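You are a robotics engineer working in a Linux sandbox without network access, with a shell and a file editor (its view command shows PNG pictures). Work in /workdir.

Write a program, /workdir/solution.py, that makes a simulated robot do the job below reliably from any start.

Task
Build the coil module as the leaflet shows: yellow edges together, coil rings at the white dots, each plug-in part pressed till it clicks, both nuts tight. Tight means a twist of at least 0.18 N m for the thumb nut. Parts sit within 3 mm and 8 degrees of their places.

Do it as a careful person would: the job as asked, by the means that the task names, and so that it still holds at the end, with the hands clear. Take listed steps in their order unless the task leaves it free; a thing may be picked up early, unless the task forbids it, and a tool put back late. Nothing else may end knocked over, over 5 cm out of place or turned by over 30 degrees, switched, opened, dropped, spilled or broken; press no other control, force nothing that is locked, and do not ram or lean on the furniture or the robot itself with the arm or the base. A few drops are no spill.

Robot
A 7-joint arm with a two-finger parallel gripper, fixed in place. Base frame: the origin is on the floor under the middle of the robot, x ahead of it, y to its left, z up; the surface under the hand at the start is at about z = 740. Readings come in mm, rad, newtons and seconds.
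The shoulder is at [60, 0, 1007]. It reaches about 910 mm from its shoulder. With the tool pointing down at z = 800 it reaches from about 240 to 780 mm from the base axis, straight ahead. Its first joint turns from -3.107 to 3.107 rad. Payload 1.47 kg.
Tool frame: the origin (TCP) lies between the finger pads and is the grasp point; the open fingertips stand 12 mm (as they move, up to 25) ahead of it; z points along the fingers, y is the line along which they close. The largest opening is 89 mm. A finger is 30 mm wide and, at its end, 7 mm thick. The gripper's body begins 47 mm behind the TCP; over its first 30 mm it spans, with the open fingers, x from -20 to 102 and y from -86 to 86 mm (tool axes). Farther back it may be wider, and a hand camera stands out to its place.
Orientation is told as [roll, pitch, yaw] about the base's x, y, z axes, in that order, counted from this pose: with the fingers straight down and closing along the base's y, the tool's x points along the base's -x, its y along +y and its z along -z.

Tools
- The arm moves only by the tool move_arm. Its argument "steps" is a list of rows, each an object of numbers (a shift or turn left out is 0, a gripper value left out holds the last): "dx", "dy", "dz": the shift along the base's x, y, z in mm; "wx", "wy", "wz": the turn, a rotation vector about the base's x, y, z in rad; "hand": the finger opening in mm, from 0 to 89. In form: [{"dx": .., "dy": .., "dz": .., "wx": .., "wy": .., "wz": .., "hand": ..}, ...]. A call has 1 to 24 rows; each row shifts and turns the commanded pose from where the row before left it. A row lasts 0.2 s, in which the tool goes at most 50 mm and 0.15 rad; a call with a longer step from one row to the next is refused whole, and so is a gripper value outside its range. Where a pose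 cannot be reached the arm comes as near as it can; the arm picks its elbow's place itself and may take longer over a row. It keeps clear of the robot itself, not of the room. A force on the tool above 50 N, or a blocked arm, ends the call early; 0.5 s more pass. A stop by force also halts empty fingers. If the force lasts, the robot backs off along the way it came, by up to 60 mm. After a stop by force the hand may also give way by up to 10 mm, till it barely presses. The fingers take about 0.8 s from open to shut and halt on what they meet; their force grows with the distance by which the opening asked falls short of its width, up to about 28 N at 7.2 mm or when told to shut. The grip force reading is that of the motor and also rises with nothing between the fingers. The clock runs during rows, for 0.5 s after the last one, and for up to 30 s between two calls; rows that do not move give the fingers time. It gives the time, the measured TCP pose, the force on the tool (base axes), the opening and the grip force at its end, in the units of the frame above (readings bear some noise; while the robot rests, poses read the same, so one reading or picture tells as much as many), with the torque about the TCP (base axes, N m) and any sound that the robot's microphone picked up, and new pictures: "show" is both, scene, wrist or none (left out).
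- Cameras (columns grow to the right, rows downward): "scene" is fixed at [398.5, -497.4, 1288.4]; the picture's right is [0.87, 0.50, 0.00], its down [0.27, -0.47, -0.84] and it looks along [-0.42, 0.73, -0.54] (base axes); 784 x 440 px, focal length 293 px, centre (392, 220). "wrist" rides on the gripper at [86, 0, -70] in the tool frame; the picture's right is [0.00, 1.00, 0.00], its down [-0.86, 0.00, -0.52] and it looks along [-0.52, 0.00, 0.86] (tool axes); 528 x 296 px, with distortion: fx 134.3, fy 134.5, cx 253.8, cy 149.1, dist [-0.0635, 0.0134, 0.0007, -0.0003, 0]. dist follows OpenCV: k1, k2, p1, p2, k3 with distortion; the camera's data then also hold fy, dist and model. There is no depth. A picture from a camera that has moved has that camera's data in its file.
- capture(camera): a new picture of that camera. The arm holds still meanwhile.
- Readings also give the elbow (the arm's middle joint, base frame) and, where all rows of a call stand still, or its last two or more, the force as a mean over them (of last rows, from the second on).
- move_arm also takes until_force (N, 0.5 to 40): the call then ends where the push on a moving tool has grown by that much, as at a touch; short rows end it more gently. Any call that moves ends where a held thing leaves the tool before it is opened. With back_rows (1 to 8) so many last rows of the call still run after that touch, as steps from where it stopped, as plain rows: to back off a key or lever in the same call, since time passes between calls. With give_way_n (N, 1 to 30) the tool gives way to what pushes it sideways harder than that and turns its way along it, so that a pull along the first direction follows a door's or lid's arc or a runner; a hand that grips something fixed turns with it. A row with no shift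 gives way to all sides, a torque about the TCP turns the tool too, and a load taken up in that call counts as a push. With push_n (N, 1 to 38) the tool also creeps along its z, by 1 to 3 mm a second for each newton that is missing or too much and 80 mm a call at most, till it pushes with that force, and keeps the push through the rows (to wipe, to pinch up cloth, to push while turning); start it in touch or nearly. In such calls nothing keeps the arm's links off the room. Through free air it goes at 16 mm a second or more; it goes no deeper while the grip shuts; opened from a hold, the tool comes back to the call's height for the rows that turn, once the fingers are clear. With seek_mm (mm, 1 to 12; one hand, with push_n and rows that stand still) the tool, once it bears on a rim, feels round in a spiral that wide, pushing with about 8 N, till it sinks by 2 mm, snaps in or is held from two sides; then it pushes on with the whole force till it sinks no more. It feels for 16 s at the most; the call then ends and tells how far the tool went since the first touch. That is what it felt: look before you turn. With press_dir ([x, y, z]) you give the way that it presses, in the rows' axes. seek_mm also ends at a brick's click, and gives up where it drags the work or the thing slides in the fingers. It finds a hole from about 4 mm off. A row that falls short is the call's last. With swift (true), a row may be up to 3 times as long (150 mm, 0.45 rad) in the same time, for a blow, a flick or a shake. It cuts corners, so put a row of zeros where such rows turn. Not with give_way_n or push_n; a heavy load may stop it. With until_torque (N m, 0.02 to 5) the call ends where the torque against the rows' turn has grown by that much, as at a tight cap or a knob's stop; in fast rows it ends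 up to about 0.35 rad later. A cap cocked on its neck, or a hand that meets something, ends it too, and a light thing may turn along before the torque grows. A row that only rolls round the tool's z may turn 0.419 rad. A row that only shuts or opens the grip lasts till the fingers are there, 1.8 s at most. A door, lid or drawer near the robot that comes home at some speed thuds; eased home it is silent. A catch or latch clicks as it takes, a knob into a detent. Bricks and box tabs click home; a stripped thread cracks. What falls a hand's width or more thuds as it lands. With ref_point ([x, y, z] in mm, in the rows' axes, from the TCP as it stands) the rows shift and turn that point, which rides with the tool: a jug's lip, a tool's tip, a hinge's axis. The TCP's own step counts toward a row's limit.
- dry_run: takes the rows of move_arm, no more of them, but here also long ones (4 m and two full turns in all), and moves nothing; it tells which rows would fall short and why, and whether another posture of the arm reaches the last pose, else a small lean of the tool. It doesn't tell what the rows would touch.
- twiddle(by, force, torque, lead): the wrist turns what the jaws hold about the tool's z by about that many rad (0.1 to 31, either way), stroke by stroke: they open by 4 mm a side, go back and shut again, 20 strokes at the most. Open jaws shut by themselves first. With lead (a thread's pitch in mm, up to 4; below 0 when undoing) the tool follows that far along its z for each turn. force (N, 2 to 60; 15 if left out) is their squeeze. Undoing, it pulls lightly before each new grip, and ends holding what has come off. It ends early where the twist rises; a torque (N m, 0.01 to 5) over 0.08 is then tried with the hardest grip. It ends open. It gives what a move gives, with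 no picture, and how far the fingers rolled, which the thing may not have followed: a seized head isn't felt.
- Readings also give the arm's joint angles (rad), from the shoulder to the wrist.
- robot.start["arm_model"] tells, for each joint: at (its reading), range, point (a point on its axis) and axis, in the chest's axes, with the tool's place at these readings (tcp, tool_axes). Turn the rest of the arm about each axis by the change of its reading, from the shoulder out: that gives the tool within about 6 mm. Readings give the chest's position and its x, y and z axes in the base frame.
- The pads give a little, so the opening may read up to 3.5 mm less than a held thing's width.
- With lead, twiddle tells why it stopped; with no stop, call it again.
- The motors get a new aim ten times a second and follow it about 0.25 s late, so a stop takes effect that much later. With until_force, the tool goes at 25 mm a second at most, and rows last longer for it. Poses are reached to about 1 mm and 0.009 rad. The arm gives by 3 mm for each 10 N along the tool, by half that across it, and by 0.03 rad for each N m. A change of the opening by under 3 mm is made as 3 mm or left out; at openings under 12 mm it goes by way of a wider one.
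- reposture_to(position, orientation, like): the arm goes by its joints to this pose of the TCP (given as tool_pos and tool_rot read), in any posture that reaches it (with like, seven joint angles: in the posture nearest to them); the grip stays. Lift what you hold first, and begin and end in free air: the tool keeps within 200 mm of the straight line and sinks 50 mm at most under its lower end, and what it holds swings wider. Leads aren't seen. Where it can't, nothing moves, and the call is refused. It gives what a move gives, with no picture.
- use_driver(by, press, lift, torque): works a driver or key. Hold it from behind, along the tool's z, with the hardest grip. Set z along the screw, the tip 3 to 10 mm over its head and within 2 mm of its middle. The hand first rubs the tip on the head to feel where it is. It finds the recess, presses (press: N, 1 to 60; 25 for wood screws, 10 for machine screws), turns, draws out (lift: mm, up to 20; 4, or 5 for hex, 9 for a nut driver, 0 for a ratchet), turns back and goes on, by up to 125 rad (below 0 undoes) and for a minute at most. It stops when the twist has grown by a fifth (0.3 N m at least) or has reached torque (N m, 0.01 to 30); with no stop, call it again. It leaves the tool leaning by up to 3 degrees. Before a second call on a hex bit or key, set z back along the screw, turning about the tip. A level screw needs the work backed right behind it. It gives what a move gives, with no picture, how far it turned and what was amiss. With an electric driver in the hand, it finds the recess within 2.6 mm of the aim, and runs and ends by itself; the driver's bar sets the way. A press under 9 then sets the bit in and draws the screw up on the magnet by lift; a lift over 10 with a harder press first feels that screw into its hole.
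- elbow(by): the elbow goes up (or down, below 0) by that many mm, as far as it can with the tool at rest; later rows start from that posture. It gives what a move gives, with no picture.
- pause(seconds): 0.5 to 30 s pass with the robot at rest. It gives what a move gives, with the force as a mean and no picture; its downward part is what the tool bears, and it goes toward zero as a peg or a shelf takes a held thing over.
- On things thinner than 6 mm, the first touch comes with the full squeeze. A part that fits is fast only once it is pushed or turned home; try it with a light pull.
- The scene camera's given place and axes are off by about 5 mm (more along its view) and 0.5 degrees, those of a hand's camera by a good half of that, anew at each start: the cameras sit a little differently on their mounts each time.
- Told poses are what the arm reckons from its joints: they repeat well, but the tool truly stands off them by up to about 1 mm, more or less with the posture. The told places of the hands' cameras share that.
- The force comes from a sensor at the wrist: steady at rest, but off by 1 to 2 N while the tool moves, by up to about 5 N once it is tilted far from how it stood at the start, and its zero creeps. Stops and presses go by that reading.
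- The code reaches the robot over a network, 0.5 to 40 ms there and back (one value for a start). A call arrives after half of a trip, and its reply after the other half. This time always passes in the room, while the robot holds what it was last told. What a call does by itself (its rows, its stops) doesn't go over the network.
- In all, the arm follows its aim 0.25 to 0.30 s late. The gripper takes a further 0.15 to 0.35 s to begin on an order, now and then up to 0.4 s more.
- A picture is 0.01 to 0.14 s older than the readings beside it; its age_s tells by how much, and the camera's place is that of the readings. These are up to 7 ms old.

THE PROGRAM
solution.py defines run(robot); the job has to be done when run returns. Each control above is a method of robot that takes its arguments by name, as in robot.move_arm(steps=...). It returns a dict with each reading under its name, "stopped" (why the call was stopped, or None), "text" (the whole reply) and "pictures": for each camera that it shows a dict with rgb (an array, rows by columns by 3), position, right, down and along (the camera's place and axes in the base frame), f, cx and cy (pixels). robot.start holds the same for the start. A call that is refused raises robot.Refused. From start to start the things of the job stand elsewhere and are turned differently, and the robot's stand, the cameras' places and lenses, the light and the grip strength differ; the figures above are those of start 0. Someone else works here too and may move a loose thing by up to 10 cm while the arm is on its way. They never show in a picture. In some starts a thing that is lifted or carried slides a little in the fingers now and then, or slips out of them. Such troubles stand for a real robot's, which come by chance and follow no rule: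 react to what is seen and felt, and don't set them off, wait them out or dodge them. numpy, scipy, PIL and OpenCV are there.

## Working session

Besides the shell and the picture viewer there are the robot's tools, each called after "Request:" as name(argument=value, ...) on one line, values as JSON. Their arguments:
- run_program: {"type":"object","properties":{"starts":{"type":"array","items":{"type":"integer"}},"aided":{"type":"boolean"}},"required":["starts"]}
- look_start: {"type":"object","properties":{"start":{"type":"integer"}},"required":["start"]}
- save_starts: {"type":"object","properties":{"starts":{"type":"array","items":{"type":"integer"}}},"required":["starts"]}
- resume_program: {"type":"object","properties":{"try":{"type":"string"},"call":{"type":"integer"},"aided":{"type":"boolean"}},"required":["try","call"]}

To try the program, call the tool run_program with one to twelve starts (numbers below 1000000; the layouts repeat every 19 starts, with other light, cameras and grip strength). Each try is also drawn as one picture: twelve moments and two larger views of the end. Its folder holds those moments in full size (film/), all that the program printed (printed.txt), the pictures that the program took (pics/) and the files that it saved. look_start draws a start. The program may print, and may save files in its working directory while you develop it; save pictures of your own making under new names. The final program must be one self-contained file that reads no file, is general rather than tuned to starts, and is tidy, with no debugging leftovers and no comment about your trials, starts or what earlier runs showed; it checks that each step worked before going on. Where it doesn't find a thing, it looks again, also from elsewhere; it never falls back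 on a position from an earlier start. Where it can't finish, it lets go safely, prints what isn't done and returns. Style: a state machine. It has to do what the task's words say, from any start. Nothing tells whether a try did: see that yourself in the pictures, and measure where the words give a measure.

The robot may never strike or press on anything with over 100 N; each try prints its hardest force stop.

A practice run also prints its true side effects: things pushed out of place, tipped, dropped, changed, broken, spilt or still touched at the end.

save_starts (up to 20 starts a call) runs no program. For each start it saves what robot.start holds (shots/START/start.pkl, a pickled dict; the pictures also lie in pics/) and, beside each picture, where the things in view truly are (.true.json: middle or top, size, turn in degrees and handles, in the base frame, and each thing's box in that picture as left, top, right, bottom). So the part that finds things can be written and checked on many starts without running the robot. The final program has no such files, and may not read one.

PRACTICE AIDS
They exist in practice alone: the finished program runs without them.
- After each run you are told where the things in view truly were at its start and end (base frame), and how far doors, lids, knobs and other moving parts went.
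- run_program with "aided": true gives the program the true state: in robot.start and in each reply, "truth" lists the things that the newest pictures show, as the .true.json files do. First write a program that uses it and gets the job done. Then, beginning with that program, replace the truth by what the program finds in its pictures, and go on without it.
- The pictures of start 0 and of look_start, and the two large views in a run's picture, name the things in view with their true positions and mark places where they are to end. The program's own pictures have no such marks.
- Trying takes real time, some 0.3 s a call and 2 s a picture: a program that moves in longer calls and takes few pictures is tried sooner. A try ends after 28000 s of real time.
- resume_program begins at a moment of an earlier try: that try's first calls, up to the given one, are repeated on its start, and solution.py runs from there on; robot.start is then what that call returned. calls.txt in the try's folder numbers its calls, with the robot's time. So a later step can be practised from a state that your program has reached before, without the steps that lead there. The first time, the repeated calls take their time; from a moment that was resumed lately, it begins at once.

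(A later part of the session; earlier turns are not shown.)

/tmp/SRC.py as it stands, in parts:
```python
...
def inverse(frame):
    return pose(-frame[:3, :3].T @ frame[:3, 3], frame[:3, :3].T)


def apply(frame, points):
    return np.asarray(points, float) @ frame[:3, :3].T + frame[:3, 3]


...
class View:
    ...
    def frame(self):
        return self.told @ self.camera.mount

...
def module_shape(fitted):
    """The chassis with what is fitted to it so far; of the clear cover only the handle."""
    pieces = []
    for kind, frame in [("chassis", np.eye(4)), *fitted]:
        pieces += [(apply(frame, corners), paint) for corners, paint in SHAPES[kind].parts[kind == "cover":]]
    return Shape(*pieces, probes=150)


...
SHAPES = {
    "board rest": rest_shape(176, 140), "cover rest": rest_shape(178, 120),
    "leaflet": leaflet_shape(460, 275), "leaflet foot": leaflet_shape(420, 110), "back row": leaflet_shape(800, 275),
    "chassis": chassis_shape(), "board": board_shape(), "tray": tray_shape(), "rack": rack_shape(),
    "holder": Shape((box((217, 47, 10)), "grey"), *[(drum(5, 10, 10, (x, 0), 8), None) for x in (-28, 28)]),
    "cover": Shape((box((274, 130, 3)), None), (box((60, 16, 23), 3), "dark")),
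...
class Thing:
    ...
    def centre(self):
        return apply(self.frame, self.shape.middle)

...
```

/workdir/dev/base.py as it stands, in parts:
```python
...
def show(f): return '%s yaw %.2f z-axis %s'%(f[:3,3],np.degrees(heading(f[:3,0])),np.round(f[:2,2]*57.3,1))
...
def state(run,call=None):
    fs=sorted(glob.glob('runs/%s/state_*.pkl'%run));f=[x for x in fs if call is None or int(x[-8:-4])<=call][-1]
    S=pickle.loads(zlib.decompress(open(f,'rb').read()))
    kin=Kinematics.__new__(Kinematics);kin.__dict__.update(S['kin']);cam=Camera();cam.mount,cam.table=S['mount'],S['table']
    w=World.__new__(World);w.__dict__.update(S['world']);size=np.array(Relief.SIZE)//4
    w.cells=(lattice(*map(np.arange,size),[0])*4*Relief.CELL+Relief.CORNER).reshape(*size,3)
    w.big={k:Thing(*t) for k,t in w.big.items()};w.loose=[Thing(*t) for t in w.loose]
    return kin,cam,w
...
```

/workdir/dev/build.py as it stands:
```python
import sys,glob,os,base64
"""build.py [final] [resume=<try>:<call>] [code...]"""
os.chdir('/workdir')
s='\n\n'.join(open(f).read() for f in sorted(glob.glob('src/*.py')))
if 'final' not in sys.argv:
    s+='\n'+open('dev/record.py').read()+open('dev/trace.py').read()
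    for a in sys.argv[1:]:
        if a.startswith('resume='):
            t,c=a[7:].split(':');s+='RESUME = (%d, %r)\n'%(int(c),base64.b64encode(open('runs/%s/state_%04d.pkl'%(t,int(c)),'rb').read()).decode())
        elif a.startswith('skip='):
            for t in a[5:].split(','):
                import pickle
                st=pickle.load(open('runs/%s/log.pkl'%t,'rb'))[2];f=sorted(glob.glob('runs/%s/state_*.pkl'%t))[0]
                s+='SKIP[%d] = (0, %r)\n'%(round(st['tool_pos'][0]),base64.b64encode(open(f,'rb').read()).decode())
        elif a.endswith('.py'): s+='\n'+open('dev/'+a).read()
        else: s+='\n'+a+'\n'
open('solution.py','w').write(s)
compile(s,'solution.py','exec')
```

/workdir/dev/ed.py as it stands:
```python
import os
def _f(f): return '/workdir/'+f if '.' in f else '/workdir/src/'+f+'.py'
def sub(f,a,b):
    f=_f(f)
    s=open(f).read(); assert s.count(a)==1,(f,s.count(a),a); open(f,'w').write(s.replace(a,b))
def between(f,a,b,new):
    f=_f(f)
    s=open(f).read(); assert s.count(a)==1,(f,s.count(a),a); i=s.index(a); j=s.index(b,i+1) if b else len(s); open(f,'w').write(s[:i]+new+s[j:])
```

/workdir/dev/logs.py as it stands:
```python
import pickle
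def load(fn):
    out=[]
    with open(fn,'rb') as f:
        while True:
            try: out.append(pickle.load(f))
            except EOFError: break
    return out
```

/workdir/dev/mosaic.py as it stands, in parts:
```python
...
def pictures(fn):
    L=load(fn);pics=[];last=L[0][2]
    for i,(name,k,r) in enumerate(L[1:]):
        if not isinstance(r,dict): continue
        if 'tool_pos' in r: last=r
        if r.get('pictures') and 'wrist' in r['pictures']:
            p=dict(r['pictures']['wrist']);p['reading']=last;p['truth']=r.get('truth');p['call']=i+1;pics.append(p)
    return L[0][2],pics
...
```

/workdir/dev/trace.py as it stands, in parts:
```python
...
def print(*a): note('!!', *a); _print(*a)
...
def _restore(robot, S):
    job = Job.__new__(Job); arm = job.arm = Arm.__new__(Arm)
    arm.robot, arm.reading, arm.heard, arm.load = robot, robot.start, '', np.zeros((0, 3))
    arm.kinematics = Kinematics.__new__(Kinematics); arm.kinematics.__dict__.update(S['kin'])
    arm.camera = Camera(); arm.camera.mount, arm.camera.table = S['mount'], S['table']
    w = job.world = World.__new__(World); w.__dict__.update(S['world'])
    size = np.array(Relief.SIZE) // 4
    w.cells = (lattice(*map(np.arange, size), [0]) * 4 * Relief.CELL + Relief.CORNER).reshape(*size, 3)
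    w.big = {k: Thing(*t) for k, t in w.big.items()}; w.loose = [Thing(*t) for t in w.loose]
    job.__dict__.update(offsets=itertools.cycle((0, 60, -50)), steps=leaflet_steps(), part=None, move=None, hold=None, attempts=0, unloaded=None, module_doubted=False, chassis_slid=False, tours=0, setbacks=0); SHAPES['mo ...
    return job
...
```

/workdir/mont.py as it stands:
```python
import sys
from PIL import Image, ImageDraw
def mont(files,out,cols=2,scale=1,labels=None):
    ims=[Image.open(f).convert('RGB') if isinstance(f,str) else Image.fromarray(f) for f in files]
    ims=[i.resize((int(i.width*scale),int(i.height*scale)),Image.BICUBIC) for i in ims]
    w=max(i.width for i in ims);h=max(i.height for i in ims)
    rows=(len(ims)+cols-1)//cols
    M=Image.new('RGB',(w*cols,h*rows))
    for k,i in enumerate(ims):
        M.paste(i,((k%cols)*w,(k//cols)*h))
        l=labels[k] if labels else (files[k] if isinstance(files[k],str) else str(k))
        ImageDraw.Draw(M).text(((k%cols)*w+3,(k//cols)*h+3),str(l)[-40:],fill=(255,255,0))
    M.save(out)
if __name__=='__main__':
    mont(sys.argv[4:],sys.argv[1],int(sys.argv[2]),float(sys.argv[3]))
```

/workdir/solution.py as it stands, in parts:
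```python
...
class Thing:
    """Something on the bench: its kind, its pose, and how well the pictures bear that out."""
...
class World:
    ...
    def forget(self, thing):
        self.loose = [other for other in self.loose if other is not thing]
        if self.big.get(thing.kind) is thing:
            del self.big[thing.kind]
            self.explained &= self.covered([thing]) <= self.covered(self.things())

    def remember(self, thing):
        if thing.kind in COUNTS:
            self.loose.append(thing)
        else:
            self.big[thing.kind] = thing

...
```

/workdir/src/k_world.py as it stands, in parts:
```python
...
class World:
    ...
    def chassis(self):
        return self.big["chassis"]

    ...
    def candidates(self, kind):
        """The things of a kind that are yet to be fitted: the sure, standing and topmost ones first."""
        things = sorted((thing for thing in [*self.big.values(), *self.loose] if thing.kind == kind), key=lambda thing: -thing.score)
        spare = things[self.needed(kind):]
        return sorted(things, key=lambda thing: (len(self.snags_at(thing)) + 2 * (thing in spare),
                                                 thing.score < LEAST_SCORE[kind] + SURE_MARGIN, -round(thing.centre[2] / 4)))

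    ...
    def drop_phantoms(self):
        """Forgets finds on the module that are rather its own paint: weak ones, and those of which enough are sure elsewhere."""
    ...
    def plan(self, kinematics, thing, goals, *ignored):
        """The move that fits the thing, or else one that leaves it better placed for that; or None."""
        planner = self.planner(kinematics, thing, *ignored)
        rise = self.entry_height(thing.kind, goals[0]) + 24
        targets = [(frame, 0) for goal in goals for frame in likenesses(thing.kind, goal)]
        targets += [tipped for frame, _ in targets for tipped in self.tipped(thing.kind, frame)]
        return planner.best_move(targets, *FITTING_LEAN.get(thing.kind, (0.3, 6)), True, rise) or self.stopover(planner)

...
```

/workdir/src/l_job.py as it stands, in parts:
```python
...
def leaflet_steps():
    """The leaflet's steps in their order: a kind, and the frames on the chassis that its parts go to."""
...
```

```bash
cd /workdir; cat src/a_geometry.py src/i_arm.py src/j_grasps.py
```

```text
import contextlib
import functools
import itertools
import math

import cv2
import numpy as np
from scipy import ndimage
from scipy.spatial import ConvexHull
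from scipy.spatial.transform import Rotation

TABLE_Z = 740.0
X, Y, Z = np.eye(3)


class Trouble(Exception):
    """A step did not work out; the state machine looks again and retries."""


# ---------------------------------------------------------------- poses (4 x 4, mm)

def unit(v):
    v = np.asarray(v, float)
    return v / (np.linalg.norm(v, axis=-1, keepdims=True) + 1e-12)


def wrap(angle):
    return (angle + math.pi) % (2 * math.pi) - math.pi


def turn(vector):
    """Rotation matrix of a rotation vector."""
    return cv2.Rodrigues(np.array(vector, float))[0]


def rotvec(matrix):
    return Rotation.from_matrix(matrix[:3, :3]).as_rotvec()


def pose(position=(0, 0, 0), rotation=None):
    result = np.eye(4)
    result[:3, 3] = position
    if rotation is not None:
        result[:3, :3] = rotation
    return result


def flat_pose(x, y, z, yaw=0.0):
    return pose((x, y, z), turn(Z * yaw))


def poses(positions, rotations):
    """A stack of frames."""
    result = np.tile(np.eye(4), (len(positions), 1, 1))
    result[:, :3, 3], result[:, :3, :3] = positions, rotations
    return result


def turns(vectors):
    """A stack of rotation matrices."""
    return Rotation.from_rotvec(vectors).as_matrix()


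def lattice(*axes):
    """All combinations of the axes' values, one in each row."""
    return np.stack(np.meshgrid(*axes, indexing="ij"), -1).reshape(-1, len(axes))


def ramp(value, low, high):
    """0 at low, 1 at high."""
    return np.clip((value - low) / (high - low), 0, 1)


def inverse(frame):
    return pose(-frame[:3, :3].T @ frame[:3, 3], frame[:3, :3].T)


def apply(frame, points):
    return np.asarray(points, float) @ frame[:3, :3].T + frame[:3, 3]


def shifted(frame, offset):
    result = frame.copy()
    result[:3, 3] += offset
    return result


def nudged(frame, step):
    """The frame shifted by step[:3] and turned by step[3:] about its origin (outer axes)."""
    return pose(frame[:3, 3] + step[:3], turn(step[3:]) @ frame[:3, :3])


def difference(goal, frame):
    """The step with which nudged() takes frame to goal."""
    return np.r_[goal[:3, 3] - frame[:3, 3], rotvec(goal[:3, :3] @ frame[:3, :3].T)]


def gap_between(first, second):
    """Distance and angle between two frames."""
    step = difference(first, second)
    return np.linalg.norm(step[:3]), np.linalg.norm(step[3:])


def heading(vector):
    return math.atan2(vector[1], vector[0])


def direction(angle):
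    return np.array([math.cos(angle), math.sin(angle), 0.0])


def hand_down(camera_side):
    """Tool axes with the fingers down and the camera toward that heading."""
    return turn(Z * camera_side) @ np.diag([1.0, -1.0, -1.0])


# ---------------------------------------------------------------- the arm

ROW_KEYS = ("dx", "dy", "dz", "wx", "wy", "wz")
WIDE_OPEN = 88
CAMERA_AT = np.array([86.0, 0.0, -70.0])
CAMERA_AXES = np.array([[0, -0.86, -0.52], [1, 0, 0], [0, -0.52, 0.86]])


class Arm:
    """The robot's controls in terms of poses."""

    def __init__(self, robot):
        self.robot, self.reading = robot, robot.start
        self.kinematics, self.camera = Kinematics(robot.start), Camera()
        self.heard = ""
        self.load = np.zeros((0, 3))    # points on what the hand holds, in the tool frame

    @property
    def tool(self):
        axes = Rotation.from_euler("xyz", self.reading["tool_rot"]).as_matrix() * (-1, 1, -1)
        return pose(self.reading["tool_pos"], axes)

    @property
    def joints(self):
        return np.array(self.reading["joint angles"])

    @property
    def gap(self):
        return self.reading["finger_gap"]

    def call(self, control, **arguments):
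        """Runs one control; returns whether it ran to its end."""
        try:
            self.reading = getattr(self.robot, control)(**arguments)
        except self.robot.Refused as refusal:
            raise Trouble(f"{control} was refused: {refusal}") from refusal
        self.heard += str(self.reading.get("heard") or "")
        return not self.reading["stopped"]

    def follow(self, path, hand=None, rest=0, step=48.0, **options):
        """Moves straight from pose to pose; returns whether nothing stopped it."""
        rows = []
        for start, end in zip([self.tool, *path], path):
            change = difference(end, start)
            count = max(1, math.ceil(max(np.linalg.norm(change[:3]) / step, np.linalg.norm(change[3:]) / 0.145)))
            rows += [dict(zip(ROW_KEYS, (change / count).tolist())) for _ in range(count)]
        rows += [{} for _ in range(rest)]
        if hand is not None and abs(hand - self.gap) > 1:
            rows[0]["hand"] = float(hand)
        for first in range(0, len(rows), 24):
            if not self.call("move_arm", steps=rows[first:first + 24], **options):
                return False
            if "out of reach" in self.reading["text"]:
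                break
        return True

    def shift(self, offset, **options):
        return self.follow([shifted(self.tool, offset)], **options)

    def grip(self, opening):
        self.call("move_arm", steps=[{"hand": float(opening)}])

    def touch(self, goal, force, step=2.0):
        """Moves gently toward the goal; returns whether it met something on the way."""
        return not self.follow([goal], step=step, until_force=force)

    def press(self, force, seek=None):
        """Presses straight down, if asked first feeling round for a hole."""
        feel = {"seek_mm": seek} if seek else {}
        self.call("move_arm", steps=[{}] * 3, push_n=force, press_dir=[0, 0, -1], **feel)

    def wiggle(self, force, radius):
        """Presses straight down while going twice round a small circle."""
        spots = [0 * X, *(radius * direction(angle) for angle in np.arange(17) * math.pi / 4), 0 * X]
        self.call("move_arm", steps=[dict(zip(ROW_KEYS, step)) for step in np.diff(spots, axis=0).tolist()],
                  push_n=force, press_dir=[0, 0, -1])

    def weigh(self):
        """The force on the resting tool."""
        self.call("move_arm", steps=[{}] * 2)
        return np.array(self.reading["mean force"])

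    def ease(self, unloaded):
        """Gives way until nothing pushes on the tool any more."""
        for _ in range(8):
            load = self.weigh() - unloaded
            if np.linalg.norm(load) < 2:
                return
            self.shift(load * (0.15, 0.15, 0.3))

    def settle(self, goal, tolerance=0.4):
        """Creeps up to a pose until it is met closely."""
        for attempt in range(3):
            miss = difference(goal, self.tool)
            if np.linalg.norm(miss[:2]) < tolerance and abs(miss[2]) < 2 and np.linalg.norm(miss[3:]) < 0.006:
                return
            if not self.follow([nudged(self.tool, miss * (0.6 if attempt else 1))], step=15.0):
                raise Trouble("the hand met something")

    def headroom(self, joints, relief, gap, margin):
        """How far the arm must rise from that posture to be well clear of everything."""
        links = self.kinematics.links(joints)
        points = np.concatenate([group[::5] for group in hand_points(10 * math.ceil(gap / 10), 0)] + [self.load])
        return max(relief.shortfall(links[-1], points, 25, margin), relief.arm_shortfall(links))

    def path_to(self, end, relief, gap):
        """Tool poses along the joints' straight way to a posture, raised over whatever is in between."""
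        kinematics, start = self.kinematics, self.joints
        count = math.ceil(max(np.abs(end - start).max() / 0.08, gap_between(kinematics.forward(end), self.tool)[0] / 25, 1))
        postures = np.linspace(start, end, count + 1)
        path = [kinematics.forward(joints) for joints in postures]
        levels = np.array([tool[2, 3] + max(0, self.headroom(joints, relief, gap, 25)) for tool, joints in zip(path, postures)])
        levels = np.minimum(np.maximum.accumulate(levels), np.maximum.accumulate(levels[::-1])[::-1])
        levels = ndimage.maximum_filter1d(levels, 3)
        return [self.within_reach(shifted(tool, Z * (level - tool[2, 3]))) for tool, level in zip(path, levels)]

    def travel(self, goal, relief, hand=None):
        """Goes to the goal over whatever is in between: by rows, or by the joints where the wrist has to flip."""
        end, gap = self.kinematics.solve(goal), max(self.gap, hand or 0)
        if end is None:
            raise Trouble("a pose is out of reach")
        flips = self.joints[5] * end[5] < 0
        for by_joints in (flips, not flips):
            path = self.path_to(end, relief, gap)
            if hand is not None and path[0][2, 3] > self.tool[2, 3] + 3:
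                self.follow(path[:1])
            self.go(path[:1] if by_joints else thinned(path), hand=hand)
            self.swing(path[-1], end, relief, gap)
            if (np.array(gap_between(path[-1], self.tool)) < (25, 0.15)).all():
                break
        else:
            raise Trouble("the arm does not get to a pose")
        if gap_between(goal, self.tool)[0] > 3:
            self.go([goal], step=30.0)

    def go(self, path, **options):
        if not self.follow(path, rest=1, **options):
            raise Trouble(f"the way was blocked: {self.reading['stopped']}")

    def swing(self, tool, like, relief, gap):
        """Unless the arm is at the pose with its elbow up, goes there by the joints, high enough for the hand's swing."""
        kinematics = self.kinematics
        end = kinematics.solve(tool, near=like, spare=0)
        if end is None or np.abs(self.joints - end).max() < 0.45 and gap_between(tool, self.tool)[0] < 4:
            return
        for _ in range(3):
            rise = max(self.headroom(joints, relief, gap, 45) for joints in self.postures_to(end, 0.12))
            higher = kinematics.solve(self.within_reach(shifted(kinematics.forward(end), Z * (rise + 5))), near=end, spare=0)
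            if rise < 8 or higher is None:
                break
            self.go([self.within_reach(shifted(self.tool, Z * (rise + 5)))])
            end = higher
        if rise > 30 and higher is None:
            return
        for joints in self.postures_to(end, 0.8)[1:]:
            stop = kinematics.forward(joints)
            angles = Rotation.from_matrix(stop[:3, :3] * (-1, 1, -1)).as_euler("xyz")
            with contextlib.suppress(Trouble):      # a stop that is refused is left out
                self.call("reposture_to", position=stop[:3, 3].tolist(), orientation=angles.tolist(), like=joints.tolist())
            if self.reading["stopped"]:
                raise Trouble("the arm met something as it changed its posture")
        if gap_between(kinematics.forward(end), self.tool)[0] < 25:
            self.go([tool])

    def postures_to(self, end, step):
        return np.linspace(self.joints, end, math.ceil(np.abs(end - self.joints).max() / step) + 1)

    def over(self, tool, relief, margin):
        """The pose, raised till the hand and its load are clear of everything, as far as the arm reaches."""
        joints = self.kinematics.solve(tool)
        rise = 0 if joints is None else max(0, self.headroom(joints, relief, self.gap, margin))
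        poses_over = [shifted(tool, Z * height) for height in np.linspace(rise, 0, 8)]
        return next((above for above in poses_over if self.kinematics.solve(above) is not None), tool)

    def within_reach(self, tool):
        """The pose, drawn toward the shoulder as far as needed."""
        inward = unit((self.kinematics.shoulder - tool[:3, 3]) * (1, 1, 0))
        wrist = apply(tool, Z * -self.kinematics.hand[2]) - self.kinematics.shoulder
        return shifted(tool, inward * max(0, np.linalg.norm(wrist) - 712))

    def look(self):
        view = View(self.robot.capture(camera="wrist")["pictures"]["wrist"], self.camera, last_row=245)
        view.cover([apply(self.tool, corners) for corners in box_corners(*hand_boxes(self.gap))[:12]
                    if corners[:, 2].min() > -90])
        return view

    def viewpoint(self, point, side, height, slant, relief):
        """A tool pose from which the camera sees the point from about that side (0: from beyond it)."""
        outward = heading(point - self.kinematics.shoulder)
        options = lattice((0, 0.4, -0.4, 0.8, -0.8), np.radians((0, 12, 24, 36)), (0, 50, 100, 150, 220, -60, -120))
        for swing, lean, drawn in options[np.argsort(np.abs(options) @ (1.2, 1.5, 0.008))]:
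            axes = turn(direction(outward + math.pi / 2) * -lean) @ hand_down(outward + side + swing)
            eye = point + direction(outward + side + swing) * slant * height - direction(outward) * drawn
            tool = pose(eye * (1, 1, 0) + Z * (TABLE_Z + height) - axes @ CAMERA_AT, axes)
            joints = self.kinematics.solve(tool, spare=12)
            if joints is None:
                continue
            rise = self.headroom(joints, relief, WIDE_OPEN, 25)
            tool = shifted(tool, Z * max(0, rise))
            across, down, along = (apply(inverse(tool), point) - CAMERA_AT) @ CAMERA_AXES
            joints = self.kinematics.solve(tool, spare=8)
            if (rise < 60 and abs(across) < along and -0.75 * along < down < 0.1 * along
                    and joints is not None and self.kinematics.awkwardness(joints) < 1):
                return tool
        return None


def thinned(path):
    """The path with as few poses as single rows can join."""
    kept = path[:1]
    for tool, following in zip(path[1:], path[2:]):
        distance, angle = gap_between(following, kept[-1])
        if distance > 47 or angle > 0.14:
            kept.append(tool)
    return kept + path[-1:]
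# ---------------------------------------------------------------- ways to hold things

# closing axis, middle and size of the piece that is pinched, and a cost for preferring one pinch to another
PINCHES = {
    "board": [(X, (0, 0, 21), (20, 38, 26), 0), (Y, (0, 0, 21), (20, 38, 26), 0.5)],
    "cover": [(Y, (0, 0, 15), (60, 16, 22), 0), (X, (0, 0, 15), (60, 16, 22), 0.8)],
    "coil": [(X, (RING_X, 0, 52.5), (6.7, 16, 26), 0.8), (Y, (-9.5, 0, 26), (20, 2, 29), 0),
             (X, (0, 0, 5.7), (45.8, 7.8, 11.4), 3), (Y, (0, 0, 5.7), (45.8, 7.8, 11.4), 2),
             (Z, (RING_X - 1, 0, 33.5), (8, 5, 67), 3)],
    "capacitor": [(X, (0, 0, 24), (18, 4, 30), 0), (Z, (0, 0, 19.5), (9, 9, 39), 1.5)],
    "relay": [(Y, (0, 0, 21), (29, 13, 26), 0), (X, (0, 0, 21), (29, 13, 26), 0.3),
              (Z, (0, 0, 17), (22.4, 7.2, 34), 1.5)],
    "terminal": [(Y, (0, 0, 17.5), (31, 14, 17), 0), (X, (0, 0, 17.5), (31, 14, 17), 0.3),
                 (Z, (0, 0, 13), (26.4, 8.2, 26), 1.5)],
    "fuse": [(Y, (0, 0, 18.5), (29, 9, 21), 0), (X, (0, 0, 18.5), (29, 6.9, 21), 0),
             (Z, (0, 0, 14.5), (24, 4, 29), 2)],
    "sleeve": [(X, (0, 0, 61), (14.6, 4, 30), 0), (X, (0, 0, 38), (14.6, 4, 30), 1),
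               (Z, (0, 0, 38), (11, 11, 76), 2)],
    "nut": [(X, (0, 0, 9.3), (26, 5, 11.3), 0), (Z, (0, 0, 7.5), (13, 13, 15), 1.5)],
    "chassis": [(Y, (0, y, 15), (30, 4.8, 6), abs(y) / 100) for y in (0, -66)],
}
LEAST_SHARE = 0.18               # of the pinched face that must lie under the pads
# the turns about its z axis (degrees) that leave a thing as good as it was
LIKENESSES = {**dict.fromkeys(("chassis", "board", "coil"), [0]),
              **dict.fromkeys(("cover", "relay", "terminal", "fuse"), [0, 180]), **dict.fromkeys(ROUND, range(0, 360, 18))}
# room beside each fingertip: toward the thing, toward its neighbours; and what the lack of it costs
SNUGNESS = ((6.0, 3.0, 0.0), (4.0, 1.5, 0.5), (2.5, 0.0, 1.6))


def likenesses(kind, frame):
    return [frame @ flat_pose(0, 0, 0, math.radians(angle)) for angle in LIKENESSES[kind]]


def retreat(tool):
    """The way up that keeps a thing between the fingers."""
    return unit(Z - tool[:3, 1] * tool[2, 1])


def lean_of(axes):
    return math.acos(np.clip(-axes[2, 2], -1, 1))


class Pinch:
    """One attitude of the hand to a thing, with the tool poses (in the thing's frame) that hold it well."""

    def __init__(self, kind, closing, middle, size, cost, axes):
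        self.kind, self.axes, self.width = kind, axes, float(closing @ size)
        self.middle, self.size, self.cost = np.array(middle, float), np.array(size), cost

    def opening(self, room):
        return max(12, round(self.width + 2 * room))

    def under_pads(self, tcps):
        """For each place of the TCP (thing's frame): the share of the pinched face that the pads cover, and how far off their middle."""
        across = np.abs(self.axes[:, 1]) < 0.5
        face = (lattice(*[np.linspace(-0.45, 0.45, 9 if used else 1) for used in across]) * across * self.size) @ self.axes
        tips = (tcps - self.middle) @ self.axes + Z * fingertip(self.width)
        under = (np.abs(face[:, 0] - tips[:, :1]) < 14.5) & (np.abs(face[:, 2] - tips[:, 2:] + 17) < 16.5)
        return under.mean(1), np.abs(under @ face[:, 0]) / (under.sum(1) + 1e-9)

    def holds(self):
        """Tool poses, their costs, and for each snugness which of them the thing's own shape allows."""
        offsets = lattice(np.arange(-16, 17, 2.0), [0], np.arange(-10, 18, 1.5)) - Z * fingertip(self.width)
        shares, centred = self.under_pads(self.middle + offsets @ self.axes.T)
        costs = self.cost + 2.5 * (1 - shares) + 0.03 * centred + 0.01 * np.abs(offsets[:, 0])
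        good = shares > LEAST_SHARE
        offsets = offsets[good]
        shape = SHAPES[self.kind]
        points = (np.r_[shape.skin[0], shape.corners] - self.middle) @ self.axes
        points = points[(np.abs(points[:, 1]) > self.width / 2 + 0.5) | (points[:, 2] < -30)]
        fits = []
        for room, _, _ in SNUGNESS:
            fits.append(np.ones(len(offsets), bool))
            for low, high in zip(*hand_boxes(self.opening(room), self.width)):
                near = points[((points > low + offsets.min(0) - 1) & (points < high + offsets.max(0) + 1)).all(1)]
                inside = np.abs(near - offsets[:, None] - (low + high) / 2) < (high - low) / 2 + (1.5, 0, 0.8)
                fits[-1] &= ~inside.all(2).any(1)
        return poses(self.middle + offsets @ self.axes.T, self.axes), costs[good], fits

    def costs_at(self, frame, relief, wanted):
        """For each wanted hold, the cost of the fingers' room with the thing at the frame, and their opening."""
        tools, _, fits = self.holds
        tools = frame @ tools
        costs, openings = np.full(len(tools), np.inf), np.zeros(len(tools))
        back = retreat(tools[0])
        for (room, margin, cost), fit in zip(SNUGNESS, fits):
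            free = np.nonzero(wanted & fit & np.isinf(costs))[0]
            for stride, rise in ((13, 0), (1, 0), (1, 12), (1, 25))[:2 if back[2] > 0.995 else 4]:
                for points, *spare in hand_margins(self.opening(room), self.width, margin) if len(free) else ():
                    free = free[relief.shortfall(tools[free] + pose(back * rise) - np.eye(4), points[::stride], *spare) < 0]
            costs[free], openings[free] = cost, self.opening(room)
        return costs, openings


@functools.cache
def pinches(kind):
    result = []
    for closing, *rest in PINCHES[kind]:
        first = np.roll(closing, 1)
        for angle, side in itertools.product(np.radians(np.arange(0, 360, 7.5)), (1, -1)):
            fingers = turn(closing * angle) @ first
            result.append(Pinch(kind, closing, *rest, np.c_[np.cross(side * closing, fingers), side * closing, fingers]))
    return result


class Move:
    """Taking a thing in a certain way and leaving it at a target."""

    def __init__(self, thing, pinch, hold, opening, target, release, cost, final):
        self.thing, self.pinch, self.hold, self.opening = thing, pinch, hold, opening
        self.target, self.release, self.cost, self.final = target, release, cost, final
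        self.slotted = thing.kind == "fuse" and not final and target[2, 2] > 0.999


class Planner:
    """Finds the next move that brings a thing nearer to being fitted."""

    def __init__(self, kinematics, relief, thing, most_lean=1.05, failed=()):
        self.kinematics, self.relief, self.thing, self.most_lean = kinematics, relief, thing, most_lean
        self.failed = failed            # tool poses at which taking it did not work
        self._picks = {}

    def posture_cost(self, tool, rise=70):
        """Infinite where the arm can't be at the pose and that far over it."""
        joints = self.kinematics.solve(tool)
        if joints is None or self.relief.arm_shortfall(self.kinematics.links(joints)) > 0:
            return np.inf
        above = self.kinematics.solve(shifted(tool, rise * Z), near=joints)
        if above is None or np.abs(above - joints).max() > 0.9:
            return np.inf
        return max(map(self.kinematics.awkwardness, (joints, above)))

    def frames(self):
        """The thing's frame; for a round thing, its likenesses that offer different pinches."""
        kind, frame = self.thing.kind, self.thing.frame
        if kind not in ROUND:
            return [frame]
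        if abs(frame[2, 2]) > 0.8:
            return likenesses(kind, frame)[:10]
        level = unit(np.cross(frame[:3, 2], Z))
        frame = pose(frame[:3, 3], np.c_[level, np.cross(frame[:3, 2], level), frame[:3, 2]])
        return [frame @ flat_pose(0, 0, 0, spin) for spin in (0, 0.25, -0.25)]

    def approaches(self):
        """The frames and pinches with the hand more or less on top, the upright ones first."""
        pairs = [(frame, pinch) for frame in self.frames() for pinch in pinches(self.thing.kind)
                 if lean_of(frame[:3, :3] @ pinch.axes) < self.most_lean and abs(frame[2, :3] @ pinch.axes[:, 1]) < 0.72]
        return sorted(pairs, key=lambda pair: lean_of(pair[0][:3, :3] @ pair[1].axes) + pair[1].cost)

    def pick(self, frame, pinch):
        """The cost of each hold of the pinch where the thing is now, and the opening to come with."""
        key = frame.tobytes(), pinch
        if key not in self._picks:
            tools, costs, _ = pinch.holds
            tool = frame @ tools[costs.argmin()]
            posture = self.posture_cost(tool) + sum(2 * max(0, 1 - gap_between(tool, other)[1] / 0.6) for other in self.failed)
            room, openings = pinch.costs_at(frame, self.relief, np.full(len(tools), np.isfinite(posture)))
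            self._picks[key] = costs + room + posture + abs(frame[2, :3] @ pinch.axes[:, 1]), openings
        return self._picks[key]

    def best_move(self, targets, most_lean, lean_cost, final=False, rise=70):
        """The cheapest move to one of the targets, each a frame and a cost, coming down on it from `rise` higher."""
        best, bound = None, np.inf
        for frame, pinch in self.approaches():
            options = [(extra + lean_cost * lean, target) for target, extra in targets
                       if (lean := lean_of(target[:3, :3] @ pinch.axes)) < most_lean]
            if not options or min(cost for cost, _ in options) + pinch.cost >= bound:
                continue
            costs, openings = self.pick(frame, pinch)
            tools = pinch.holds[0]
            if final and self.thing.kind == "nut":          # the wrist has to turn it about its own axis
                costs = np.where(np.hypot(*tools[:, :2, 3].T) < 2.5, costs, np.inf)
            for extra, target in sorted(options, key=lambda option: option[0]):
                if costs.min() + extra >= bound:
                    break
                extra += self.posture_cost(target @ tools[costs.argmin()], rise)
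                wanted = np.isfinite(costs) & (costs + extra < bound)
                if not wanted.any():
                    continue
                room, releases = pinch.costs_at(target, self.relief, wanted)
                total = costs + extra + (0.4 if final else 2) * room
                k = total.argmin()
                if total[k] < bound and np.isfinite(self.posture_cost(frame @ tools[k]) + self.posture_cost(target @ tools[k], rise)):
                    bound = total[k] - 0.05
                    best = Move(Thing(self.thing.kind, frame), pinch, tools[k], openings[k], target, releases[k], total[k], final)
        return best
```

```bash
cd /workdir/dev; export OMP_NUM_THREADS=1; cat > e.py <<'EOF'
from ed import *
sub('dev/trace.py','tours=0, setbacks=0)','tours=0, regrips=0, setbacks=0)')
EOF
python e.py; cat > x.py <<'EOF'
from base import *
kin,cam,w=state('029_start43',893)
SHAPES['module']=module_shape(w.fitted)
print([(t.kind,round(float(t.score),2),t.centre.round()) for t in w.loose])
w.drop_phantoms()
print([(t.kind,round(float(t.score),2),t.centre.round()) for t in w.loose])
f=w.candidates('fuse')[0]
goals=[w.chassis.frame@p for k,ps in leaflet_steps() if k=='fuse' for p in ps]
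m=w.plan(kin,f,goals);print(m.final,m.cost)
# does the rule ever drop anything real? all logged states
import collections
n=0;dropped=collections.Counter()
for run in sorted(glob.glob('runs/02[4679]_start*')):
    for fn in sorted(glob.glob(run+'/state_*.pkl')):
        try: kin,cam,w=state(run[5:],int(fn[-8:-4]))
        except Exception as e: continue
        before=list(w.loose);w.drop_phantoms();n+=1
        for t in before:
            if t not in w.loose: dropped[(run[5:],t.kind,round(float(t.score),2),tuple(apply(inverse(w.chassis.frame),t.centre).round().tolist()))]+=1
print(n)
for k,v in dropped.items(): print(k,v)
EOF
timeout 550 python x.py
```

```text
[('nut', 0.7, array([219., 224., 748.])), ('sleeve', 0.66, array([353., 190., 788.])), ('nut', 0.64, array([325., 145., 747.])), ('sleeve', 0.56, array([227., 318., 790.])), ('fuse', 0.5, array([349., 381., 773.])), ('fuse', 0.62, array([393., 135., 749.]))]
[('nut', 0.7, array([219., 224., 748.])), ('sleeve', 0.66, array([353., 190., 788.])), ('nut', 0.64, array([325., 145., 747.])), ('sleeve', 0.56, array([227., 318., 790.])), ('fuse', 0.62, array([393., 135., 749.]))]
False 2.386645208959676
324
('024_start19', 'sleeve', 0.33, (71.0, -72.0, 38.0)) 2
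('024_start25', 'sleeve', 0.37, (85.0, -79.0, 51.0)) 1
('024_start25', 'sleeve', 0.38, (-91.0, -60.0, 24.0)) 1
('024_start25', 'sleeve', 0.38, (-90.0, -61.0, 24.0)) 1
('024_start29', 'coil', 0.34, (-17.0, -56.0, 63.0)) 4
('024_start29', 'coil', 0.34, (-17.0, -55.0, 63.0)) 3
('026_start47', 'coil', 0.33, (-73.0, 40.0, 43.0)) 1
('026_start47', 'sleeve', 0.42, (-81.0, -61.0, 27.0)) 1
('027_start30', 'nut', 0.39, (38.0, -85.0, 50.0)) 1
('029_start33', 'coil', 0.3, (-44.0, 5.0, 70.0)) 2
('029_start33', 'coil', 0.3, (-43.0, 6.0, 70.0)) 1
('029_start33', 'coil', 0.3, (-44.0, 6.0, 70.0)) 1
('029_start43', 'fuse', 0.5, (-26.0, -53.0, 33.0)) 1
('029_start43', 'fuse', 0.5, (-25.0, -52.0, 33.0)) 1
('029_start43', 'fuse', 0.5, (-25.0, -53.0, 33.0)) 1
('029_start43', 'fuse', 0.5, (-24.0, -54.0, 33.0)) 1
```

```bash
cd /workdir; grep -n "#" src/[b-h]*.py | cut -c1-190; grep -n '"""' src/[b-h]*.py | cut -c1-190
```

```text
src/b_kinematics.py:1:# ---------------------------------------------------------------- the arm's kinematics
src/c_shapes.py:1:# ---------------------------------------------------------------- shapes made of convex pieces
src/d_view.py:1:# ---------------------------------------------------------------- pictures
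src/d_view.py:4:# hue, its tolerance (degrees) and the least saturation of each bright paint
src/e_hand.py:1:# ---------------------------------------------------------------- the hand's room
src/f_models.py:1:# ---------------------------------------------------------------- the things of the job (mm)
src/f_models.py:3:FILM = 0.3                       # thickness of a printed mark or of the outline of an opening
src/f_models.py:7:BOARD_LEVEL = 19.0               # the board's underside on the chassis
src/f_models.py:11:PLATE_TOP = 10.0                 # of the rack, the tray and the holder
src/f_models.py:12:FUSE_SLOT = (70, 24, PLATE_TOP)  # on the tray
src/f_models.py:14:# where parts are kept: the plate, and the frames on it
src/g_search.py:1:# ---------------------------------------------------------------- finding things in pictures
src/g_search.py:3:# the paint by which a loose thing is spotted, and where on the thing that paint centres
src/h_relief.py:1:# ---------------------------------------------------------------- room to move
src/h_relief.py:50:        heights = np.where(heights > 0, heights, -1.3)      # the fingertips may graze the table
src/b_kinematics.py:4:    """Forward kinematics, and the inverse for postures with the elbow straight up."""
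src/b_kinematics.py:25:        """Frames of the upper arm, forearm, wrist and tool."""
src/b_kinematics.py:61:        """All joint sets that reach the tool pose with `spare` mm of stretch left."""
src/b_kinematics.py:72:        """0 for an easy posture; grows near a straight wrist, a stretched arm, a joint's end or the robot's body."""
src/b_kinematics.py:79:        """The easiest posture for a tool pose (or the one nearest to `near`), or None."""
src/c_shapes.py:18:    """Hull of an oval wire ring that stands in the y-z plane."""
src/c_shapes.py:30:    """Indices of `count` items, evenly spread and as frequent as their weights."""
src/c_shapes.py:36:    """Convex pieces, each a set of corners with the name of its paint."""
src/c_shapes.py:65:        """About how far outside the shape the points lie; negative inside."""
src/c_shapes.py:70:        """Which of the points the shape, or its first pieces, hide from the eye (all in its frame)."""
src/c_shapes.py:79:        """Evenly spread points on the edges that the eye sees, their directions and pieces."""
src/c_shapes.py:94:        """Points spread evenly over the pieces' faces, their normals and paints."""
src/c_shapes.py:104:        """Probes on the paint, just beside the shape, on its edges and a step along those."""
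src/c_shapes.py:121:        """The probes and their paints for each of many lines of sight."""
src/d_view.py:10:    """The image's values at any array of pixel positions; zero outside, and at most one for an image of bytes."""
src/d_view.py:19:    """What is learnt about a camera: how it truly sits on its mount, how it shows the table."""
src/d_view.py:34:    """A picture, freed of distortion, with its camera's pose."""
src/d_view.py:70:        """Marks what convex pieces (base frame) hide as not to be used."""
src/d_view.py:78:        """For each paint, how much each pixel looks like it."""
src/d_view.py:96:        """The edges' strength times the cosine and sine of twice their direction."""
src/d_view.py:103:        """The paints and the grain, blurred and in 75ths, in one flat array."""
src/d_view.py:110:        """How well the shape at each frame explains the picture, and the share of it that is in view."""
src/d_view.py:131:    """A thing's outline matched to the nearest edges of one picture."""
src/d_view.py:161:        """How the misses shrink as the thing is nudged about the origin."""
src/e_hand.py:4:    """How far the fingertips stand ahead of the TCP."""
src/e_hand.py:9:    """Lower and upper corners (tool frame) of boxes round the hand while it closes from `gap`."""
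src/e_hand.py:30:    """Points all over the faces of boxes."""
src/e_hand.py:40:    """Points on the fingertips, on the fingers' upper parts and on the body."""
src/e_hand.py:47:    """The hand's points in groups, each with the room it needs beside it and under it."""
src/f_models.py:23:    """A rim with its opening; round if the sizes are numbers."""
src/f_models.py:71:    """The chassis with what is fitted to it so far; of the clear cover only the handle."""
src/f_models.py:103:    """Something on the bench: its kind, its pose, and how well the pictures bear that out."""
src/f_models.py:121:        """Whether the two would have to share room, or this would be out of sight under a plate."""
src/g_search.py:13:    """Rotations with the given tilts of a thing's z axis and spins about it, at all headings."""
src/g_search.py:25:    """For each view and point, how much the view has to say about it."""
src/g_search.py:33:    """How well the shape at each of the frames explains the views."""
src/g_search.py:46:    """The frames, raised or lowered till the shape's foot is between the table and that height over it."""
src/g_search.py:53:    """The best pose near a rough one, found by ever finer random trials."""
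src/g_search.py:70:    """The `count` most promising and distinct of many guessed poses, each improved; best first."""
src/g_search.py:85:    """How much the views agree that there is that paint at each point."""
src/g_search.py:95:    """A block of the room over the table, in which the views are searched for patches of paint."""
src/g_search.py:111:        """The middles of the clearest patches of that paint that are not on known things."""
src/g_search.py:127:    """Likely poses of a thing whose marking paint is at the patch."""
src/g_search.py:142:    """Sets the things' outlines on the pictures' edges, and with `calibrate` the camera on its mount."""
src/g_search.py:165:    """Lets a thing on the table rest on a face of its own, if the views allow that."""
src/g_search.py:180:    """Those of the other things that may hide some of the thing."""
src/g_search.py:192:    """A frame at the middle of the bench's front edge, y to the back, and the bench's half width."""
src/g_search.py:210:    """The likeliest pose of a big flat thing round the frame, off the known things."""
src/h_relief.py:11:    """How high everything stands over the table, as a map along the bench."""
src/h_relief.py:37:        """The greatest height within the margin round each point."""
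src/h_relief.py:47:        """How far each of the tool poses must rise for its points to be clear; negative if they are."""
```

```bash
cd /workdir/dev; export OMP_NUM_THREADS=1; cat > x.py <<'EOF'
from base import *
kin,cam,w=state('029_start43',893)
SHAPES['module']=module_shape(w.fitted)
w.drop_phantoms()
goals=[w.chassis.frame@p for k,ps in leaflet_steps() if k=='fuse' for p in ps]
for i in range(3):
    f=w.candidates('fuse')[0]
    m=w.plan(kin,f,goals);print(m.final,m.slotted,round(m.cost,2),show(m.target))
    if m.final: break
    w.forget(f);w.remember(Thing('fuse',m.target,1.0))
EOF
timeout 550 python x.py; cd ..; python dev/build.py final; wc solution.py; head -5 solution.py; grep -n "open(\|pickle\|truth\|print(" solution.py; python -c "
import ast,sys
src=open('solution.py').read();t=ast.parse(src)
import re,collections
names=[n.name for n in ast.walk(t) if isinstance(n,(ast.FunctionDef,ast.ClassDef))]+[x.id for n in t.body if isinstance(n,ast.Assign) for tg in n.targets for x in ast.walk(tg) if isinstance(x,ast.Name)]
print([n for n in set(names) if len(re.findall(r'\b'+n+r'\b',src))<2], max(map(len,src.splitlines())))
"
```

```text
False False 2.39 [497.52 224.91 744.5 ] yaw 40.00 z-axis [ 36.8 -43.9]
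False True 2.57 [562.52  47.05 750.  ] yaw -44.95 z-axis [0. 0.]
True False 0.59 [351.15 386.31 760.73] yaw -48.17 z-axis [0. 0.]
  2235  13689 116283 solution.py
import contextlib
import functools
import itertools
import math

1809:                print(f"{state.__name__}: {trouble}")
1901:            print(f"the {old.kind} is not where it was")
1906:            print(f"what looked like a {old.kind} is something else")
1921:                print(f"there is no way to take the {part.kind} as it lies")
2223:        print(f"Not done: {len(places)} x {kind}, and the steps after it.")
2230:        print("The coil module is built.")
[] 137
```

```bash
cd /workdir; python - <<'EOF'
p='src/a_geometry.py';s=open(p).read()
doc='''"""Builds the coil module in the leaflet's order: board, plug-in parts, sleeves, cover, thumb nuts.

The wrist camera surveys the bench, and shape models are fitted to its pictures. A state machine (Job, at the end)
then inspects, grips, lines up and fits part after part, and checks each step by sight, sound or force.
"""
'''
if not s.startswith('"""'): open(p,'w').write(doc+s)
EOF
python dev/build.py final; head -8 solution.py; cp solution.py old/final_030.py; cd /tmp && python -c "
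import importlib.util
s=importlib.util.spec_from_file_location('s','/workdir/solution.py');m=importlib.util.module_from_spec(s);s.loader.exec_module(m);print(m.run)"
```

```text
"""Builds the coil module in the leaflet's order: board, plug-in parts, sleeves, cover, thumb nuts.

The wrist camera surveys the bench, and shape models are fitted to its pictures. A state machine (Job, at the end)
then inspects, grips, lines up and fits part after part, and checks each step by sight, sound or force.
"""
import contextlib
import functools
import itertools
<function run at 0x7f0774edb1a0>
```

Request:
run_program(starts=[20,26,27,34])

```text
start 20: the program ran to its end; ended at 2872 s after 1344 calls; force stops 0; side effects: none; picture: runs/030_start20/film.png
truly, at the start (base frame, mm): module chassis middle [371.0, 488.0, 796.0], turned -45.0 degrees; circuit board middle [166.0, 732.0, 776.0], turned -45.0 degrees; spacer sleeve middle [172.0, 443.0, 788.0], turned -45.0 degrees; spacer sleeve middle [300.0, 317.0, 788.0], turned -45.0 degrees; guard cover middle [608.0, 265.0, 772.0], turned -43.0 degrees; plug-in coil middle [-91.0, 610.0, 747.0], turned 146.0 degrees; plug-in coil middle [20.0, 594.0, 783.0], turned -45.0 degrees; plug-in coil middle [-9.0, 526.0, 747.0], turned -48.0 degrees; plug-in coil middle [64.0, 492.0, 753.0], turned 51.0 degrees; plug-in coil middle [10.0, 672.0, 783.0], turned -45.0 degrees; plug-in coil middle [85.0, 660.0, 752.0], turned -43.0 degrees; plug-in coil middle [98.0, 584.0, 783.0], turned -45.0 degrees; plug-in coil middle [142.0, 540.0, 783.0], turned -45.0 degrees; capacitor middle [509.0, 78.0, 749.0], turned 175.0 degrees; capacitor middle [373.0, 150.0, 749.0], turned -27.0 degrees; relay middle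 [648.0, 419.0, 746.0], turned -180.0 degrees
truly, at the end (base frame, mm): module chassis middle [371.0, 488.0, 796.0], turned -45.0 degrees; circuit board middle [371.0, 489.0, 776.0], turned -45.0 degrees; spacer sleeve middle [459.0, 401.0, 799.0], turned 24.0 degrees; spacer sleeve middle [283.0, 576.0, 799.0], turned -46.0 degrees; guard cover middle [371.0, 488.0, 850.0], turned -44.0 degrees; plug-in coil middle [350.0, 582.0, 795.0], turned -44.0 degrees; plug-in coil middle [440.0, 445.0, 795.0], turned -45.0 degrees; plug-in coil middle [302.0, 534.0, 795.0], turned -44.0 degrees; plug-in coil middle [278.0, 509.0, 795.0], turned -45.0 degrees; plug-in coil middle [393.0, 397.0, 795.0], turned -45.0 degrees; plug-in coil middle [327.0, 558.0, 795.0], turned -45.0 degrees; plug-in coil middle [464.0, 469.0, 795.0], turned -45.0 degrees; plug-in coil middle [416.0, 421.0, 795.0], turned -45.0 degrees; capacitor middle [396.0, 467.0, 781.0], turned -56.0 degrees; capacitor middle [349.0, 513.0, 781.0], turned -34.0 degrees; relay middle [426.0, 507.0, 779.0], turned -45.0 degrees
try_again: the nut does not go in
carry: the way was blocked: stopped in row 2: the held thing left the tool; the commanded pose is now the measured one
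the nut is not where it was
screw: the nut did not get tight
the nut is not where it was
Not done: 1 x nut, and the steps after it.

start 26: the program ran to its end; ended at 2520 s after 1183 calls; force stops 0; side effects: none; picture: runs/030_start26/film.png
truly, at the start (base frame, mm): module chassis middle [462.0, 577.0, 796.0], turned -45.0 degrees; circuit board middle [265.0, 794.0, 772.0], turned -127.0 degrees; spacer sleeve middle [331.0, 517.0, 788.0], turned -50.0 degrees; spacer sleeve middle [445.0, 378.0, 788.0], turned -50.0 degrees; guard cover middle [732.0, 359.0, 772.0], turned -43.0 degrees; plug-in coil middle [-12.0, 654.0, 745.0], turned -74.0 degrees; plug-in coil middle [57.0, 613.0, 747.0], turned 166.0 degrees; plug-in coil middle [170.0, 585.0, 783.0], turned -45.0 degrees; plug-in coil middle [203.0, 491.0, 751.0], turned -37.0 degrees; plug-in coil middle [46.0, 745.0, 747.0], turned 123.0 degrees; plug-in coil middle [160.0, 663.0, 783.0], turned -45.0 degrees; plug-in coil middle [204.0, 619.0, 783.0], turned -45.0 degrees; plug-in coil middle [247.0, 576.0, 783.0], turned -45.0 degrees; capacitor middle [682.0, 108.0, 749.0], turned 130.0 degrees; capacitor middle [587.0, 366.0, 749.0], turned -51.0 degrees; relay middle [583.0, 113.0, 746.0], turned -22.0 degrees
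truly, at the end (base frame, mm): module chassis middle [461.0, 545.0, 796.0], turned -47.0 degrees; circuit board middle [461.0, 545.0, 776.0], turned -48.0 degrees; spacer sleeve middle [377.0, 637.0, 799.0], turned -69.0 degrees; spacer sleeve middle [545.0, 454.0, 799.0], turned 27.0 degrees; guard cover middle [461.0, 545.0, 850.0], turned -47.0 degrees; plug-in coil middle [446.0, 639.0, 795.0], turned -47.0 degrees; plug-in coil middle [529.0, 499.0, 795.0], turned -48.0 degrees; plug-in coil middle [395.0, 594.0, 795.0], turned -48.0 degrees; plug-in coil middle [554.0, 522.0, 795.0], turned -47.0 degrees; plug-in coil middle [420.0, 617.0, 795.0], turned -47.0 degrees; plug-in coil middle [503.0, 476.0, 795.0], turned -48.0 degrees; plug-in coil middle [370.0, 571.0, 795.0], turned -48.0 degrees; plug-in coil middle [478.0, 453.0, 795.0], turned -48.0 degrees; capacitor middle [485.0, 522.0, 781.0], turned -47.0 degrees; capacitor middle [441.0, 571.0, 781.0], turned 109.0 degrees; relay middle [482.0, 600.0, 779.0], turned 133.0 degrees
pick: the coil is not as it was seen
the nut is not where it was
The coil module is built.

start 27: the program ran to its end; ended at 2612 s after 1231 calls; force stops 0; side effects: none; picture: runs/030_start27/film.png
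truly, at the start (base frame, mm): module chassis middle [477.0, 456.0, 796.0], turned -45.0 degrees; circuit board middle [235.0, 800.0, 775.0], turned -129.0 degrees; spacer sleeve middle [297.0, 389.0, 788.0], turned -45.0 degrees; spacer sleeve middle [424.0, 262.0, 788.0], turned -45.0 degrees; guard cover middle [772.0, 242.0, 772.0], turned -41.0 degrees; plug-in coil middle [53.0, 529.0, 747.0], turned -13.0 degrees; plug-in coil middle [117.0, 501.0, 753.0], turned -110.0 degrees; plug-in coil middle [174.0, 446.0, 747.0], turned -30.0 degrees; plug-in coil middle [247.0, 467.0, 749.0], turned -107.0 degrees; plug-in coil middle [79.0, 636.0, 783.0], turned -33.0 degrees; plug-in coil middle [131.0, 603.0, 783.0], turned -33.0 degrees; plug-in coil middle [183.0, 569.0, 783.0], turned -33.0 degrees; plug-in coil middle [339.0, 420.0, 751.0], turned -38.0 degrees; capacitor middle [436.0, 325.0, 749.0], turned -86.0 degrees; capacitor middle [247.0, 325.0, 749.0], turned -4.0 degrees; relay middle [574.0, 264.0, 746.0], turned -15.0 degrees
truly, at the end (base frame, mm): module chassis middle [477.0, 455.0, 796.0], turned -45.0 degrees; circuit board middle [477.0, 456.0, 776.0], turned -45.0 degrees; spacer sleeve middle [565.0, 368.0, 799.0], turned -115.0 degrees; spacer sleeve middle [389.0, 543.0, 799.0], turned -43.0 degrees; guard cover middle [477.0, 455.0, 850.0], turned -45.0 degrees; plug-in coil middle [409.0, 501.0, 795.0], turned -44.0 degrees; plug-in coil middle [457.0, 549.0, 795.0], turned -44.0 degrees; plug-in coil middle [433.0, 525.0, 795.0], turned -45.0 degrees; plug-in coil middle [385.0, 478.0, 795.0], turned -45.0 degrees; plug-in coil middle [498.0, 364.0, 795.0], turned -45.0 degrees; plug-in coil middle [522.0, 388.0, 795.0],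 turned -45.0 degrees; plug-in coil middle [546.0, 412.0, 795.0], turned -45.0 degrees; plug-in coil middle [570.0, 436.0, 795.0], turned -45.0 degrees; capacitor middle [502.0, 434.0, 781.0], turned -31.0 degrees; capacitor middle [455.0, 480.0, 781.0], turned -121.0 degrees; relay middle [495.0, 511.0, 779.0], turned -45.0 degrees
try_again: the coil does not go in
The coil module is built.

start 34: the program ran to its end; ended at 434 s after 244 calls; force stops 0; side effects: none; picture: runs/030_start34/film.png
truly, at the start (base frame, mm): module chassis middle [301.0, 491.0, 796.0], turned -45.0 degrees; circuit board middle [143.0, 800.0, 770.0], turned 36.0 degrees; spacer sleeve middle [115.0, 428.0, 788.0], turned -45.0 degrees; spacer sleeve middle [241.0, 300.0, 788.0], turned -45.0 degrees; guard cover middle [587.0, 271.0, 772.0], turned -47.0 degrees; plug-in coil middle [-151.0, 630.0, 754.0], turned 112.0 degrees; plug-in coil middle [-86.0, 524.0, 746.0], turned 88.0 degrees; plug-in coil middle [-30.0, 484.0, 747.0], turned 65.0 degrees; plug-in coil middle [-5.0, 446.0, 747.0], turned -121.0 degrees; plug-in coil middle [-117.0, 728.0, 747.0], turned -99.0 degrees; plug-in coil middle [-13.0, 658.0, 747.0], turned -2.0 degrees; plug-in coil middle [9.0, 587.0, 783.0], turned -39.0 degrees; plug-in coil middle [57.0, 547.0, 783.0], turned -39.0 degrees; capacitor middle [294.0, 184.0, 749.0], turned 63.0 degrees; capacitor middle [271.0, 351.0, 749.0], turned 40.0 degrees; relay middle [410.0, 269.0, 746.0], turned 163.0 degrees
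truly, at the end (base frame, mm): module chassis middle [301.0, 491.0, 796.0], turned -45.0 degrees; circuit board middle [339.0, 540.0, 808.0], turned -45.0 degrees; spacer sleeve middle [115.0, 428.0, 788.0], turned -45.0 degrees; spacer sleeve middle [241.0, 300.0, 788.0], turned -45.0 degrees; guard cover middle [587.0, 271.0, 772.0], turned -47.0 degrees; plug-in coil middle [-151.0, 630.0, 754.0], turned 112.0 degrees; plug-in coil middle [-86.0, 524.0, 746.0], turned 88.0 degrees; plug-in coil middle [-30.0, 484.0, 747.0], turned 65.0 degrees; plug-in coil middle [-5.0, 446.0, 747.0], turned -121.0 degrees; plug-in coil middle [-117.0, 728.0, 747.0], turned -99.0 degrees; plug-in coil middle [-13.0, 658.0, 747.0], turned -2.0 degrees; plug-in coil middle [9.0, 587.0, 783.0], turned -39.0 degrees; plug-in coil middle [57.0, 547.0, 783.0], turned -39.0 degrees; capacitor middle [294.0, 184.0, 749.0], turned 63.0 degrees; capacitor middle [271.0, 351.0, 749.0], turned 40.0 degrees; relay middle [410.0, 269.0, 746.0], turned 163.0 degrees
carry: the way was blocked: stopped in row 2: the held thing left the tool; the commanded pose is now the measured one
the board is not where it was
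Not done: 1 x board, and the steps after it.
```

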